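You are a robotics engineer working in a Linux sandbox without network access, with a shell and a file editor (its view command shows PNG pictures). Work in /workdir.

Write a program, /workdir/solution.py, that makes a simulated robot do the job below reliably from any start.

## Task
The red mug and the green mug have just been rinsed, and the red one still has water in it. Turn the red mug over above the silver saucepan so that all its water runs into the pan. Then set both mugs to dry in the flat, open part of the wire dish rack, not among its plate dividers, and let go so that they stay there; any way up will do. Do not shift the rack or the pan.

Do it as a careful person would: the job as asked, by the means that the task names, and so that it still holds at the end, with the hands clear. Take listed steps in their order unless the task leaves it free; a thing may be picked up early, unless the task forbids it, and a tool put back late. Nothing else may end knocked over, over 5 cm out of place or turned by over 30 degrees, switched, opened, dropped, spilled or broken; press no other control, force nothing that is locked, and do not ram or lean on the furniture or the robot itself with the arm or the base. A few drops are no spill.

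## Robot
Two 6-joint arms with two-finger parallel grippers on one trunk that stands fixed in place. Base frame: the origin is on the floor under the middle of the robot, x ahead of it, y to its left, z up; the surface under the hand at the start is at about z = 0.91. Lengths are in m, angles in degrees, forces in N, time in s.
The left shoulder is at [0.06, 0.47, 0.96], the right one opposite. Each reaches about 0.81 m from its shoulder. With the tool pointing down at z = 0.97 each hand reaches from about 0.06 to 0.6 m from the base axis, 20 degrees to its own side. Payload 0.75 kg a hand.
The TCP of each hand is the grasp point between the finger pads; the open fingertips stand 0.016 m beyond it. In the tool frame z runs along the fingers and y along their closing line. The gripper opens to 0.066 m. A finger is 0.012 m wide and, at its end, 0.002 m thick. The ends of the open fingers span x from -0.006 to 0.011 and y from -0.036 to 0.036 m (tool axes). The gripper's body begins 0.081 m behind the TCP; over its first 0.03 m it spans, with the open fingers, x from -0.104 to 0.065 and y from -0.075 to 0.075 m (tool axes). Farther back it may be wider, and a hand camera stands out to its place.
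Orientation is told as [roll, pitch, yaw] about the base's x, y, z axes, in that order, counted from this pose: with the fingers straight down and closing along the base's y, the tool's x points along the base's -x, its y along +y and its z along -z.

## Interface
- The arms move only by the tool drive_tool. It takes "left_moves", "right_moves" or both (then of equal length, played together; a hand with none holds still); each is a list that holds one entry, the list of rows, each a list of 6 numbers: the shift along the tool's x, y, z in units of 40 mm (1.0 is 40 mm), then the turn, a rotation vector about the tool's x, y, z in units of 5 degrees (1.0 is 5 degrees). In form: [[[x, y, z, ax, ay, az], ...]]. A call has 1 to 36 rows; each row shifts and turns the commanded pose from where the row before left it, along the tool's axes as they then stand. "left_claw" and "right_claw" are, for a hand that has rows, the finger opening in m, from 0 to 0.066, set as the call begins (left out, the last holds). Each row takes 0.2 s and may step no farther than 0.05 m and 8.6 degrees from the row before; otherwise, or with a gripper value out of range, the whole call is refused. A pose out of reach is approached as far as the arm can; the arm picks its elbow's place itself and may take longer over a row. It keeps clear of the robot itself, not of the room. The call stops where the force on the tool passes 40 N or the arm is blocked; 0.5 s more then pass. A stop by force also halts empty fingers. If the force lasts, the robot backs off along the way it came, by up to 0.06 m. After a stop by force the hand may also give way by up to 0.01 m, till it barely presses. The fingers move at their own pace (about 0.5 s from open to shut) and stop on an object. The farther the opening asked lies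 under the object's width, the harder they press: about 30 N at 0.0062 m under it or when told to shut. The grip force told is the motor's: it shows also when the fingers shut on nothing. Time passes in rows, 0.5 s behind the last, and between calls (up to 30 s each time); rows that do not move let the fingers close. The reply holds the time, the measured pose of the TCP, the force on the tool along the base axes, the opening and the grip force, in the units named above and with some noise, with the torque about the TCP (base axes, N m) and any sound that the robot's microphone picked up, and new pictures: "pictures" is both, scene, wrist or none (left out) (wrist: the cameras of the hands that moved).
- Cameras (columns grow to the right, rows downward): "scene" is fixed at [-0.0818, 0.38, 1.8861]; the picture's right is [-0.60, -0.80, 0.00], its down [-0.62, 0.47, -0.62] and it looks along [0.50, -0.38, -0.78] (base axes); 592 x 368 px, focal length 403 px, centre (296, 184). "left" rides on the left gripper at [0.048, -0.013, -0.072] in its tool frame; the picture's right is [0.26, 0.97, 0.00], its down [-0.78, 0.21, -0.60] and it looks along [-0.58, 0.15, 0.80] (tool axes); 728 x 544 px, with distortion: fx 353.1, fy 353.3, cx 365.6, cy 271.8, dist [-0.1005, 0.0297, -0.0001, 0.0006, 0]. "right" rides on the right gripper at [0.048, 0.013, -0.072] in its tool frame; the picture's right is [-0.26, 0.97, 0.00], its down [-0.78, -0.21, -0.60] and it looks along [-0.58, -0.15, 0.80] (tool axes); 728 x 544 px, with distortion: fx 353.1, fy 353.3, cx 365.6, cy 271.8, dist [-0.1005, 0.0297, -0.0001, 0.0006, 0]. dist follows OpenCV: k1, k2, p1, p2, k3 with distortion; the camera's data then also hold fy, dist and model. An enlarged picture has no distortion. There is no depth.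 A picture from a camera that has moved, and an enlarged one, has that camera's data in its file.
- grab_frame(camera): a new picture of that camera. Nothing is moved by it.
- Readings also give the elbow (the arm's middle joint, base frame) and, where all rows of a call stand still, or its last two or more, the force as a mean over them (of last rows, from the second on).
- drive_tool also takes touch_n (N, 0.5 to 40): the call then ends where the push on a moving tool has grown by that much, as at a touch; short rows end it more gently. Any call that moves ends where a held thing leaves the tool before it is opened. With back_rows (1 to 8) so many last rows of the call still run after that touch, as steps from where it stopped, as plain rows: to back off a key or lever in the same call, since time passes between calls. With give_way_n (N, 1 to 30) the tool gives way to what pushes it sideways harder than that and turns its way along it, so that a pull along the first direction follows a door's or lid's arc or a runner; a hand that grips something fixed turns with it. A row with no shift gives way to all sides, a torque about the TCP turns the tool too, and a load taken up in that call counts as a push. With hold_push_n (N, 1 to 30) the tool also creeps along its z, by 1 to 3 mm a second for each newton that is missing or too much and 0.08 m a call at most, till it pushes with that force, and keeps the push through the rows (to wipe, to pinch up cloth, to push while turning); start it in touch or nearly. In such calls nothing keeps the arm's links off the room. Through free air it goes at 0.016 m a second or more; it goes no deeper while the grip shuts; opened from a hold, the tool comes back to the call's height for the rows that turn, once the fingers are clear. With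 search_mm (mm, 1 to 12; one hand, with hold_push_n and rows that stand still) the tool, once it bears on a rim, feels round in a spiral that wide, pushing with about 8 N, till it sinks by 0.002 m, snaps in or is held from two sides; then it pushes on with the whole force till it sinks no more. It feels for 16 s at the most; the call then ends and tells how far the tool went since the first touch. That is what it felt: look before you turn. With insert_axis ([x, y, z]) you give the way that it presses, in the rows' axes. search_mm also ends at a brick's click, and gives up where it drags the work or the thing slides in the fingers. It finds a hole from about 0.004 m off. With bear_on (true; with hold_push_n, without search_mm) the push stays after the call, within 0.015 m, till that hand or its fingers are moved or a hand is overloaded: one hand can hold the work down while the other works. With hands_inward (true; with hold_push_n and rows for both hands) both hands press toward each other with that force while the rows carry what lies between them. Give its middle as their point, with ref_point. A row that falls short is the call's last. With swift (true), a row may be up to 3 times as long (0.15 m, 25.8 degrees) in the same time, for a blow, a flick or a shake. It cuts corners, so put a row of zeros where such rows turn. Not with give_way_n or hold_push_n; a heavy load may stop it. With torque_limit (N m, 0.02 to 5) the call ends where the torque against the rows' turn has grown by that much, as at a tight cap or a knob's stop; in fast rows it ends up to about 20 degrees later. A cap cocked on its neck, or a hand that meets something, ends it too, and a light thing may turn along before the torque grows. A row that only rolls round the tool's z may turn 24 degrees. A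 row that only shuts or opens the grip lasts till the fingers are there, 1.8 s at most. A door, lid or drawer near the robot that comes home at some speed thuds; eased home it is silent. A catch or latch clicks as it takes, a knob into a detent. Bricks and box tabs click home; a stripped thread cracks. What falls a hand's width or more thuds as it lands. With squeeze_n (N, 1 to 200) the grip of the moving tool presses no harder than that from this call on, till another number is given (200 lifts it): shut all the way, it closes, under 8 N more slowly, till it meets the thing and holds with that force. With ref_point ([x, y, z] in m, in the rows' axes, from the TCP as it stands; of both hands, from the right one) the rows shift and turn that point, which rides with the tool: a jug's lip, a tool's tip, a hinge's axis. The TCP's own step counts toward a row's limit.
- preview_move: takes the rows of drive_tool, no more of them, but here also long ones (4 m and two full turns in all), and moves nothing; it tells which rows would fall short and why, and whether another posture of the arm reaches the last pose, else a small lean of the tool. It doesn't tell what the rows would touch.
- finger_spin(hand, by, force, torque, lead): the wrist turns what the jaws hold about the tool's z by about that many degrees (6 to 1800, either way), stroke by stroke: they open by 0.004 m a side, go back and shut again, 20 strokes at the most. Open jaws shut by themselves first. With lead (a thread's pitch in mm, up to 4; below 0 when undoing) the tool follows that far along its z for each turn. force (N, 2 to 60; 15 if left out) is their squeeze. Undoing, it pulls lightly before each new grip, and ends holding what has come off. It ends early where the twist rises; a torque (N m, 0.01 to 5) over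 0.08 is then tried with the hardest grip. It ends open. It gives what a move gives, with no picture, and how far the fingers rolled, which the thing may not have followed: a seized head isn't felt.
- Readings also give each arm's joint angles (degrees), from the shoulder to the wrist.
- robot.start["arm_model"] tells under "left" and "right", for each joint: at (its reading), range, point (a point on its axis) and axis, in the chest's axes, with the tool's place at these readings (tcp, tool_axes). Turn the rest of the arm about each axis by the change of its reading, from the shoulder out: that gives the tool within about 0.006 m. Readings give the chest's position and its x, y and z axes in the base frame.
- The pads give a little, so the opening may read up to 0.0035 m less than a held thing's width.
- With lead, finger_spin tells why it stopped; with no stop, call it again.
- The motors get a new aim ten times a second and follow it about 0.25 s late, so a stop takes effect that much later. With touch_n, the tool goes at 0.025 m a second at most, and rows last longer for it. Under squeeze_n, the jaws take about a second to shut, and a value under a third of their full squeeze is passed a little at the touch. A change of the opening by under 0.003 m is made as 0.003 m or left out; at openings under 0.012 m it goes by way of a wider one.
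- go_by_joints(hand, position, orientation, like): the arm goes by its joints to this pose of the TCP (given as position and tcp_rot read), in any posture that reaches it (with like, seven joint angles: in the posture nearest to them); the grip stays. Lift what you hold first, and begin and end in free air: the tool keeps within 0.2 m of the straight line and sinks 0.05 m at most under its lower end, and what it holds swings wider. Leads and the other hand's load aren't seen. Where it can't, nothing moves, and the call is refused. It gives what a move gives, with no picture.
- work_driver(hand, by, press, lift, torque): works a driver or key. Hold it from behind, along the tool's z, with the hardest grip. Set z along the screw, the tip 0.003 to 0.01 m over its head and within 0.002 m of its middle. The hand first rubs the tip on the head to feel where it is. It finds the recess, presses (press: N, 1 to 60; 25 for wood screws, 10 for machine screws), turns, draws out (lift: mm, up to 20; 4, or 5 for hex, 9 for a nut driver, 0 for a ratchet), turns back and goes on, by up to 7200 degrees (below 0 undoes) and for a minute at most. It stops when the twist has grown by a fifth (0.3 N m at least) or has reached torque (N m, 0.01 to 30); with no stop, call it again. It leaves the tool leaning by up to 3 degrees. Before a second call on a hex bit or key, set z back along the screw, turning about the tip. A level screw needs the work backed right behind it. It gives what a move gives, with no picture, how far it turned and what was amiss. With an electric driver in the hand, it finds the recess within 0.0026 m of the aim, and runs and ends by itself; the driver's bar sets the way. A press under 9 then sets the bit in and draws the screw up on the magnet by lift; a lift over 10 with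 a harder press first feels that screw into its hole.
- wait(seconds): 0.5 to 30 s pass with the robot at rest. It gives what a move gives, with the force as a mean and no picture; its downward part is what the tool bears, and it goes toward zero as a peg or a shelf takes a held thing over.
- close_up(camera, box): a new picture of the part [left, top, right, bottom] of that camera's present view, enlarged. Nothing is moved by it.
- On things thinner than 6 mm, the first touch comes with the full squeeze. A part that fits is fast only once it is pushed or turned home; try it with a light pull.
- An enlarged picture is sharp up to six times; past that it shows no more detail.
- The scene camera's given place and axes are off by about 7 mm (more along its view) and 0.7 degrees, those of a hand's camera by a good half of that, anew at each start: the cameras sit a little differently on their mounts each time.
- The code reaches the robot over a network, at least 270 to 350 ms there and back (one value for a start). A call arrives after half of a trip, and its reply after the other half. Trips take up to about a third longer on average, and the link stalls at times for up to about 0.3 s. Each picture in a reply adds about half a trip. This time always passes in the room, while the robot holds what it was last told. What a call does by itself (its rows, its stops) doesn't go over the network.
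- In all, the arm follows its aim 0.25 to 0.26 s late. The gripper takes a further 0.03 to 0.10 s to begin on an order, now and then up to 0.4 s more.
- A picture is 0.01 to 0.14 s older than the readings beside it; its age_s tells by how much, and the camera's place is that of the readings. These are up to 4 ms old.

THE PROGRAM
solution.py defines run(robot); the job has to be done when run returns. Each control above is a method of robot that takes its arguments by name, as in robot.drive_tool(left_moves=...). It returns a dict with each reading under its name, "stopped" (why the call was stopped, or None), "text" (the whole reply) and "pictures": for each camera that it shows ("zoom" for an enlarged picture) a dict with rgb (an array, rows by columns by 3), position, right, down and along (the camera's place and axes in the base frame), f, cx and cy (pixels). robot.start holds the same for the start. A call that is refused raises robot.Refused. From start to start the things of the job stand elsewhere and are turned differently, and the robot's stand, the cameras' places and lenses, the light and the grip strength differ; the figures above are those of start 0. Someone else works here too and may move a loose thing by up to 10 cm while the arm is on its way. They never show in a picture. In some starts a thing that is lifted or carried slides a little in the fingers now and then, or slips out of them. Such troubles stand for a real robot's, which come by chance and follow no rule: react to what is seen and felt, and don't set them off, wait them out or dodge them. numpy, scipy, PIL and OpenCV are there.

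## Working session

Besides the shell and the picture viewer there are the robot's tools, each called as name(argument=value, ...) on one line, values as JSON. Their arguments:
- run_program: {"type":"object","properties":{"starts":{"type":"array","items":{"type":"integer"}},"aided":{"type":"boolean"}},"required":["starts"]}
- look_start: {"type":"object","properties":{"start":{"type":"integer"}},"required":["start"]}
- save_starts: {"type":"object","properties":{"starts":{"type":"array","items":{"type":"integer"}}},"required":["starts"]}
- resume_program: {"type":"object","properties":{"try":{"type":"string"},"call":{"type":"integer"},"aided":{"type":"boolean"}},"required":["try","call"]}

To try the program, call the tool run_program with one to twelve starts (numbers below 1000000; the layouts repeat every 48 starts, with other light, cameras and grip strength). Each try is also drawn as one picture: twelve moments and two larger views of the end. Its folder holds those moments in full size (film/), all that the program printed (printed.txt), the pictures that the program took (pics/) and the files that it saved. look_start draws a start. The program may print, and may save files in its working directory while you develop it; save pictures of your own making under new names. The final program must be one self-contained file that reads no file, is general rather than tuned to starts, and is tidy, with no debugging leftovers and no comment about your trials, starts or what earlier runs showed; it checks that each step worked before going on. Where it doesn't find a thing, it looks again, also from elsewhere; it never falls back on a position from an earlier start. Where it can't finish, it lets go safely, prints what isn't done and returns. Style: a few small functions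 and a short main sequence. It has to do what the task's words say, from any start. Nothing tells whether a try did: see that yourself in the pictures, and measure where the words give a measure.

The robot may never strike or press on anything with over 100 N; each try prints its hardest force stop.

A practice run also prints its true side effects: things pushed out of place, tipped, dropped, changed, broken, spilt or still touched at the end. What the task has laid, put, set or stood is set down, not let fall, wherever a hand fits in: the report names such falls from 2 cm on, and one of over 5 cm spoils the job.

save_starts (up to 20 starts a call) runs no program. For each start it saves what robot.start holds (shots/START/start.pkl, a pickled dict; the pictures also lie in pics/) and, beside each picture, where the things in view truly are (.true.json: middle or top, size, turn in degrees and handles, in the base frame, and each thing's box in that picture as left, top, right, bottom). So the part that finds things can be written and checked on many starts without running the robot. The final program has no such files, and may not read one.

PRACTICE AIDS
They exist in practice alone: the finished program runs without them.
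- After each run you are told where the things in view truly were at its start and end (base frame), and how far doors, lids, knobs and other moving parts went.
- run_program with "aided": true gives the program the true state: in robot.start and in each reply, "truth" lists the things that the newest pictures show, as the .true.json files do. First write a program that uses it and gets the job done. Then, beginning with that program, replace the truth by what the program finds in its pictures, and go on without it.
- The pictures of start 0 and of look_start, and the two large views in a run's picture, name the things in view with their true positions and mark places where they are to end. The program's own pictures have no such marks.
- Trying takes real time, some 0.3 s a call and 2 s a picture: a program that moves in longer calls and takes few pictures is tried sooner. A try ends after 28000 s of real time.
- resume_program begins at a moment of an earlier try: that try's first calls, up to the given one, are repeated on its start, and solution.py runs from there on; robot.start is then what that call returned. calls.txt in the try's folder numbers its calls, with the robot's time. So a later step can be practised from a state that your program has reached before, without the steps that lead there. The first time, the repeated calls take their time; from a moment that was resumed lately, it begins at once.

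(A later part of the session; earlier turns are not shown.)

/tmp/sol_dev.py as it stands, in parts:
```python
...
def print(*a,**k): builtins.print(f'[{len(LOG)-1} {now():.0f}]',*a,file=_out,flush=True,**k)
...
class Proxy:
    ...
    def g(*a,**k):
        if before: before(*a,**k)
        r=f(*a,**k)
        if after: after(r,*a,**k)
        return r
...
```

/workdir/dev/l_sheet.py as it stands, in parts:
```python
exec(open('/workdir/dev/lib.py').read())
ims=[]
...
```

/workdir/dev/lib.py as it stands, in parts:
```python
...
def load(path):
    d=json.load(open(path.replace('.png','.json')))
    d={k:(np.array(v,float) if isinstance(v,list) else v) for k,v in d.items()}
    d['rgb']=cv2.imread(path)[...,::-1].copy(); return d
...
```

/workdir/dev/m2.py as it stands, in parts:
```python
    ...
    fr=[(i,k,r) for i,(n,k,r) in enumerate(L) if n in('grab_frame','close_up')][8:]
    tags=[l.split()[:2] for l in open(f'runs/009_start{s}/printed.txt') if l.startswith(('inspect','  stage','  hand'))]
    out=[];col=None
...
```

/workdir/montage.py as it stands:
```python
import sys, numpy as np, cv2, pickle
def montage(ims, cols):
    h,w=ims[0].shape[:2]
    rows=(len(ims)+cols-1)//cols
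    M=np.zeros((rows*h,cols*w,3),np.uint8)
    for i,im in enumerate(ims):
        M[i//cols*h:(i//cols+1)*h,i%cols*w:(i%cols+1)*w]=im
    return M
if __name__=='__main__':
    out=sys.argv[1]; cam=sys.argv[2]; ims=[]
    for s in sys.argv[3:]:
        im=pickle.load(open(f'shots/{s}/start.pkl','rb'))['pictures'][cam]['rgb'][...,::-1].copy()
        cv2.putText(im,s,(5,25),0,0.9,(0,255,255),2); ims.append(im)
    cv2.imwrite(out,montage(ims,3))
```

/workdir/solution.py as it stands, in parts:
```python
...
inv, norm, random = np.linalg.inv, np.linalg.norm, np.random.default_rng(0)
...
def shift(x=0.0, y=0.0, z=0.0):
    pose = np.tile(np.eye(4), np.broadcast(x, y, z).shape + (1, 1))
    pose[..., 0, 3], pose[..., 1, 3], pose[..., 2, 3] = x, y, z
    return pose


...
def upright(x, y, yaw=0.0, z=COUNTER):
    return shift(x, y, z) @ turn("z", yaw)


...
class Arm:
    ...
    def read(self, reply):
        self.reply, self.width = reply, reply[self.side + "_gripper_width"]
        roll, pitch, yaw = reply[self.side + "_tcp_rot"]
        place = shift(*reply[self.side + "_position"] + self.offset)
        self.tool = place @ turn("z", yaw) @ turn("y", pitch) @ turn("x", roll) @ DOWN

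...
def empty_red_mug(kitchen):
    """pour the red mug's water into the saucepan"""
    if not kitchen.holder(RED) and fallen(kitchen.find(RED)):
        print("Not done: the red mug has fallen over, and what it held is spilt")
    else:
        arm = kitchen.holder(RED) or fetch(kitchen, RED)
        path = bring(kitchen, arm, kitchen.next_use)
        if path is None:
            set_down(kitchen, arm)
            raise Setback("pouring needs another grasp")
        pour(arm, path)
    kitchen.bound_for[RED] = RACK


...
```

```bash
cd /workdir && cat > dev/l_final.py <<'E'
exec(open('/workdir/dev/lib.py').read())
END={4034:((0.637,0.15,-90),(0.639,0.152,154),(0.643,0.24,-44)),4037:((0.537,0.2,-90),(0.549,0.156,49),(0.555,0.298,-100)),4040:((0.738,0.2,95),(0.726,0.17,-77),(0.727,0.308,19)),
4044:((0.587,0.05,-90),(0.595,-0.069,-126),(0.586,0.174,124)),4048:((0.594,0.099,-91),(0.605,0.076,-7),(0.593,0.188,-103)),4051:((0.537,0.1,-90),(0.539,-0.031,-150),(0.545,0.231,-36)),
4055:((0.542,0.273,-91),(0.546,0.262,-107),(0.558,0.401,-39)),4059:((0.545,0.182,-92),(0.553,0.175,43),(0.574,0.307,46)),4063:((0.537,0.2,-90),(0.533,0.138,-105),(0.551,0.281,-77)),
4068:((0.684,0.22,92),(0.674,0.186,-74),(0.677,0.365,24)),4072:((0.552,0.064,-87),(0.556,0.044,58),(0.555,0.149,-63)),4077:((0.587,0.05,-90),(0.578,0.044,-109),(0.607,0.183,-47))}
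def tile(f,w,h,label):
    im=cv2.imread(f); k=max(w/im.shape[1],h/im.shape[0]); im=cv2.resize(im,None,fx=k,fy=k,interpolation=cv2.INTER_AREA)
    y,x=(im.shape[0]-h)//2,(im.shape[1]-w)//2; im=im[max(y,0):max(y,0)+h,max(x,0):max(x,0)+w].copy(); im=cv2.resize(im,(w,h)); cv2.putText(im,label,(3,18),0,0.55,(0,255,255),2); return im
rows=[]
for s,(rack,*mugs) in END.items():
    d=f'runs/048_start{s}'; flat=upright(*rack); rel=[(inv(flat)@upright(*m)@shift(-0.019))[:2,3]*1000 for m in mugs]
    pics=sorted(glob.glob(d+'/pics/*.png')); P=[(f,json.load(open(f[:-3]+'json'))) for f in pics]
    over=max((p for p in P if 'right' in p[0].split('/')[-1]),key=lambda p:p[1]['along'][2])[0]; i=pics.index(over)
    zooms=[f for f in pics if 'zoom' in f]; after=[f for f in pics[i:] if 'zoom' in f]
    print(s,'along/across from the flat part\'s middle, mm:',*[r.round() for r in rel],'| printed:',[l for l in open(d+'/printed.txt') if 'Not done' in l])
    rows.append(np.hstack([tile(over,260,220,f'{s} poured'),tile(after[1],260,220,'pan after'),tile(zooms[-3],280,220,'end')]))
cv2.imwrite('v/g.png',np.vstack([np.hstack(rows[i:i+2]) for i in range(0,12,2)]))
E
python dev/l_final.py; md5sum solution.py runs/048_start4077/solution.py
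```

```text
4034 along/across from the flat part's middle, mm: [ 6. 19.] [-103.   -8.] | printed: []
4037 along/across from the flat part's middle, mm: [58. -0.] [-117.   21.] | printed: []
4040 along/across from the flat part's middle, mm: [-10.  17.] [104.  20.] | printed: []
4044 along/across from the flat part's middle, mm: [104.  19.] [-108.   10.] | printed: []
4048 along/across from the flat part's middle, mm: [21. -7.] [-108.    1.] | printed: []
4051 along/across from the flat part's middle, mm: [122.  18.] [-142.   -7.] | printed: []
4055 along/across from the flat part's middle, mm: [-7.  9.] [-140.   -1.] | printed: []
4059 along/across from the flat part's middle, mm: [20. -5.] [-112.   12.] | printed: []
4063 along/across from the flat part's middle, mm: [44.  1.] [-100.   10.] | printed: []
4068 along/across from the flat part's middle, mm: [-15.  16.] [138.  20.] | printed: []
4072 along/across from the flat part's middle, mm: [36. -8.] [-102.   -0.] | printed: []
4077 along/across from the flat part's middle, mm: [-12.  -3.] [-147.    7.] | printed: []
fa394fa7d5938af380bf7488ef6e77cc  solution.py
fa394fa7d5938af380bf7488ef6e77cc  runs/048_start4077/solution.py
```

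View /workdir/v/g.png

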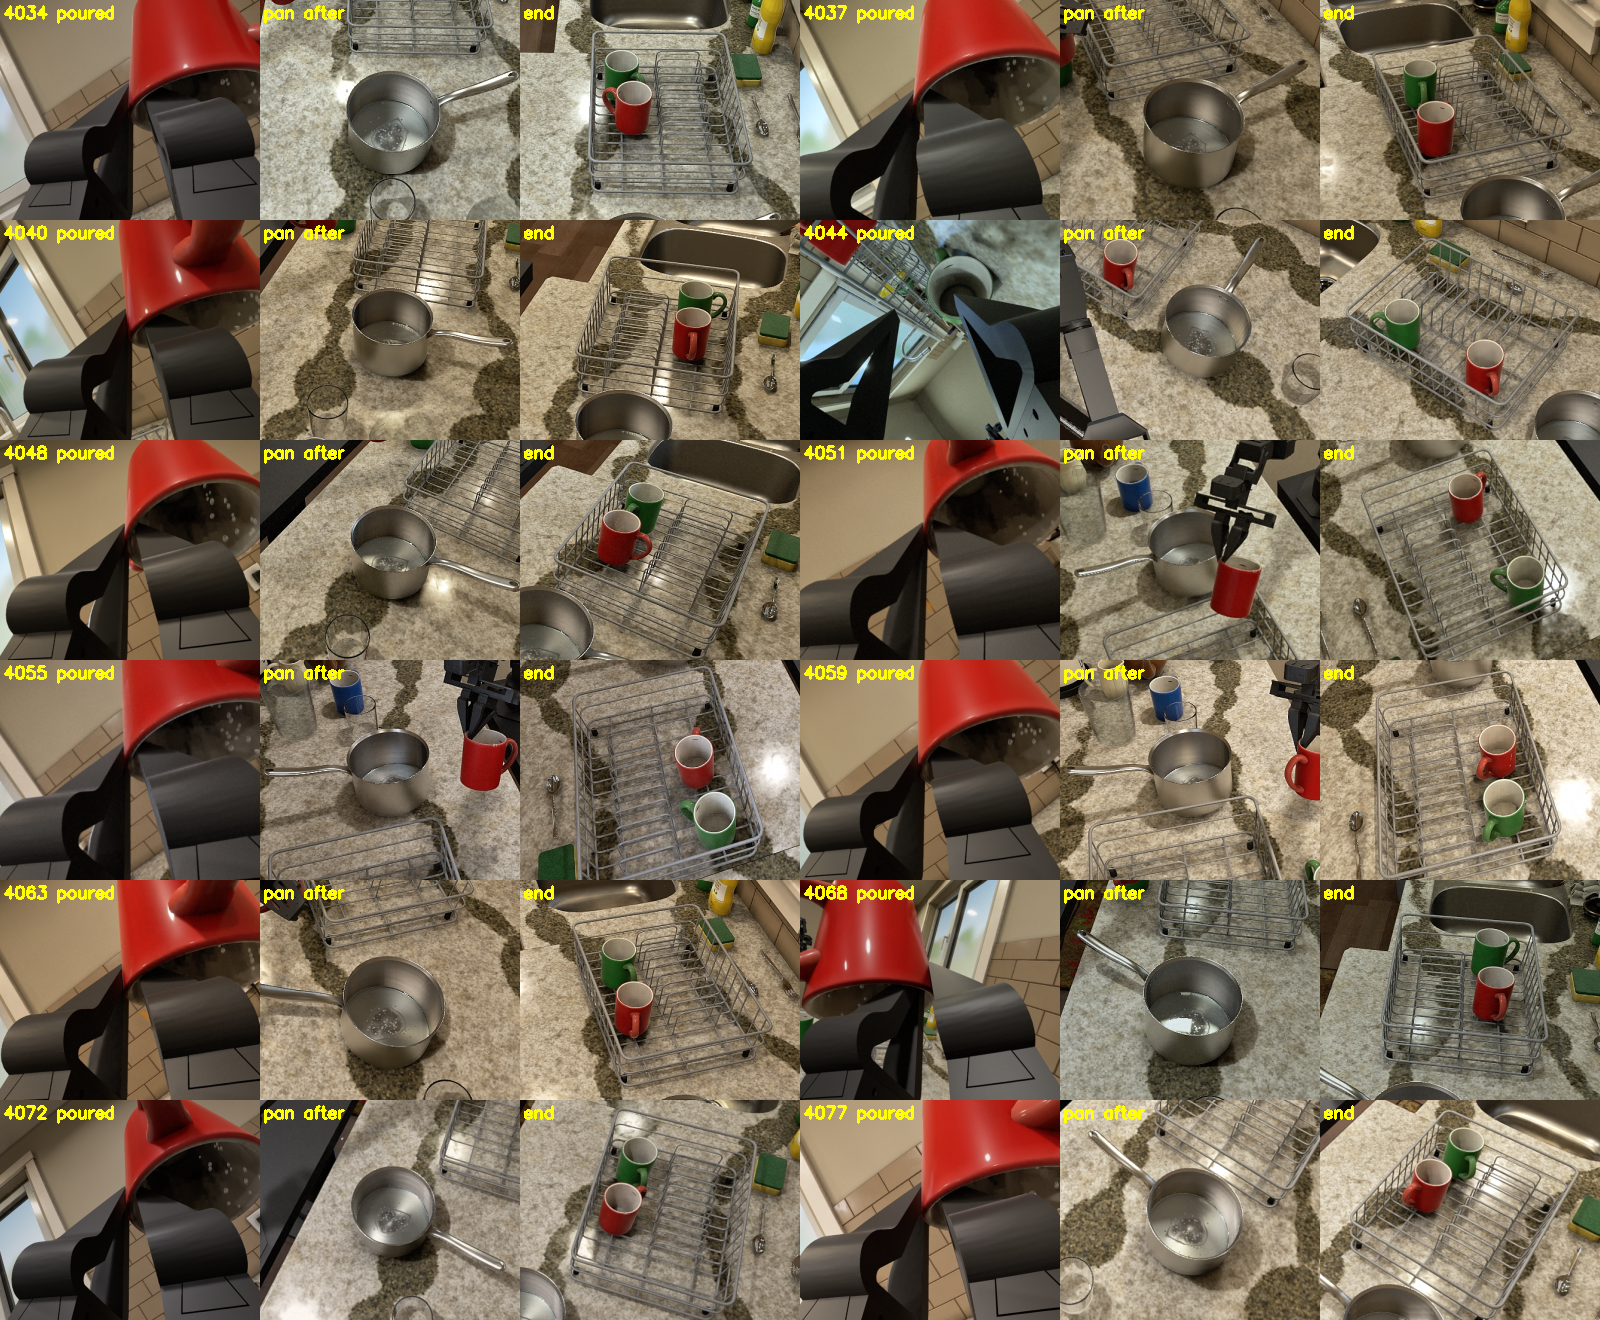

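```bash
cd /workdir && python - <<'E'
exec(open('/workdir/dev/lib.py').read())
rows=[]
for s in (4044,4034,4072):
    pics=sorted(glob.glob(f'runs/048_start{s}/pics/*.png'))
    hand=[f for f in pics if f.endswith(('left.png','right.png'))][5:]
    ims=[]
    for f in hand:
        im=cv2.resize(cv2.imread(f),(160,120),interpolation=cv2.INTER_AREA); cv2.putText(im,f'{s} {f.split("/")[-1][:5]}',(2,12),0,0.42,(0,255,255),1); ims.append(im)
    while len(ims)%10: ims.append(ims[0]*0)
    rows+= [np.hstack(ims[i:i+10]) for i in range(0,len(ims),10)]
cv2.imwrite('v/g.png',np.vstack(rows)); print(len(rows))
E
```

```text
10
```

View /workdir/v/g.png

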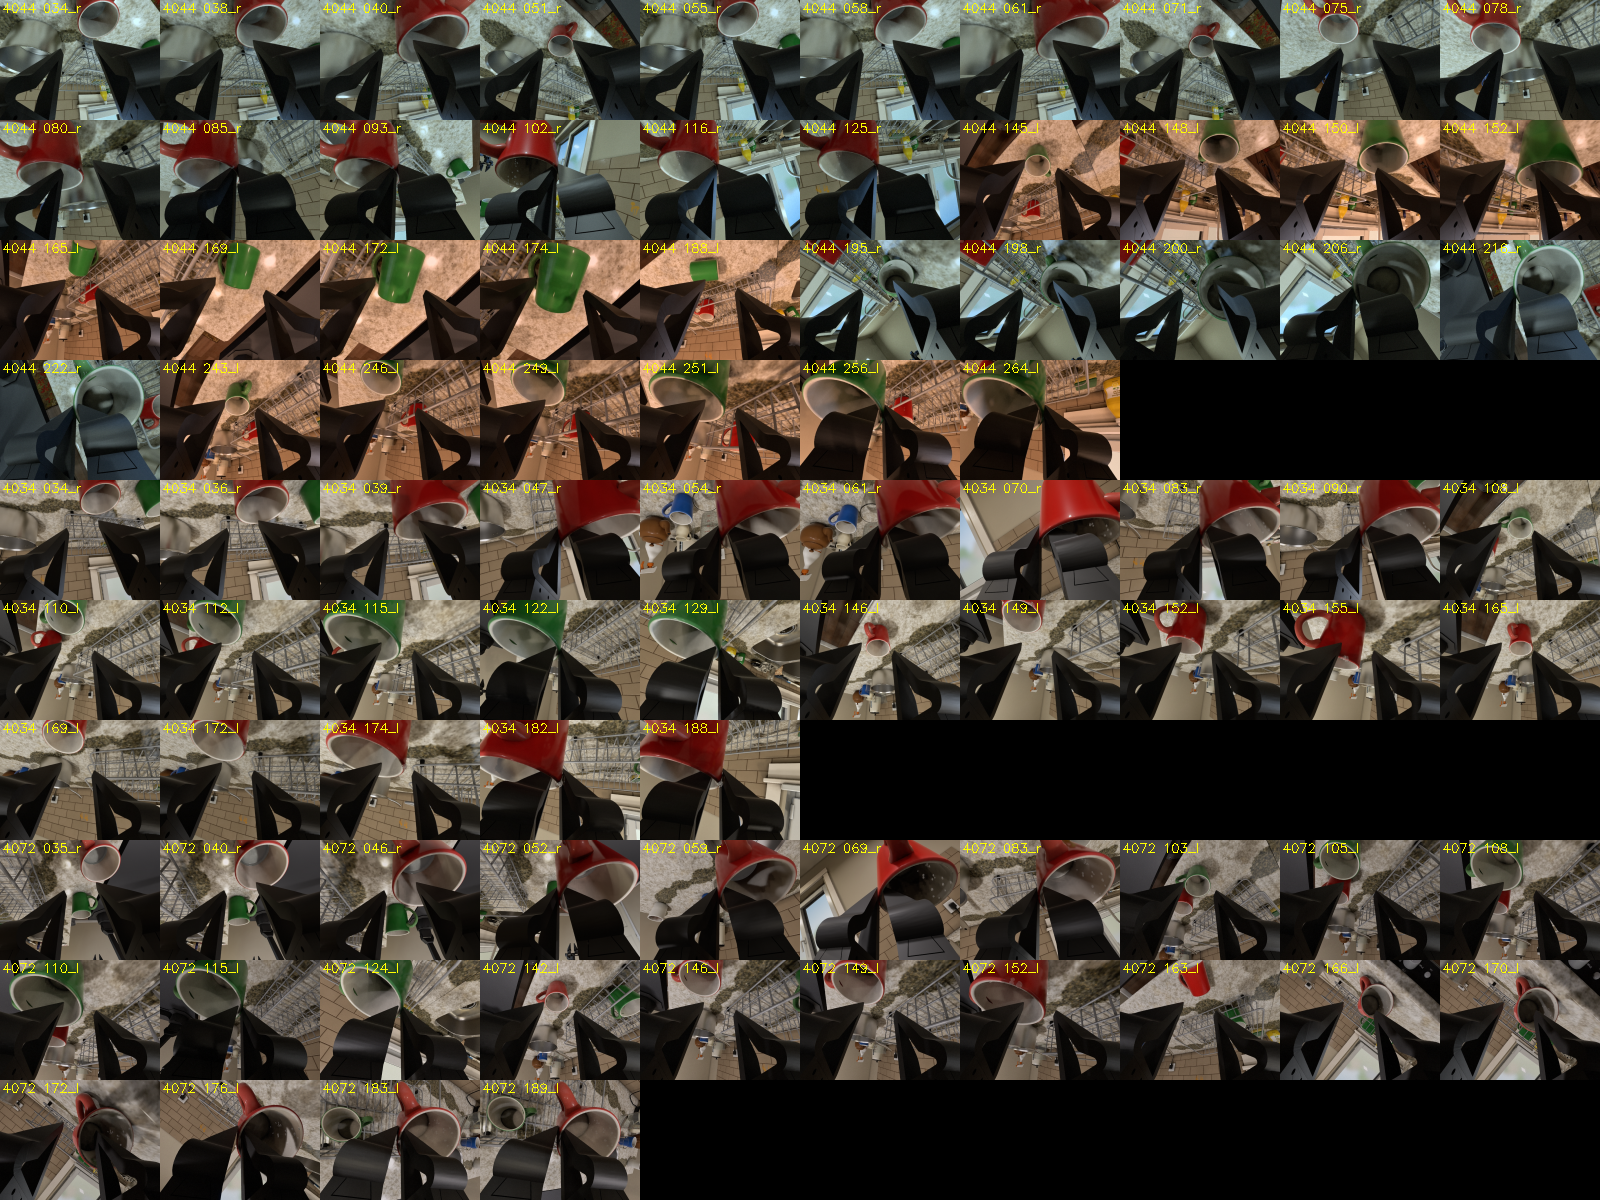

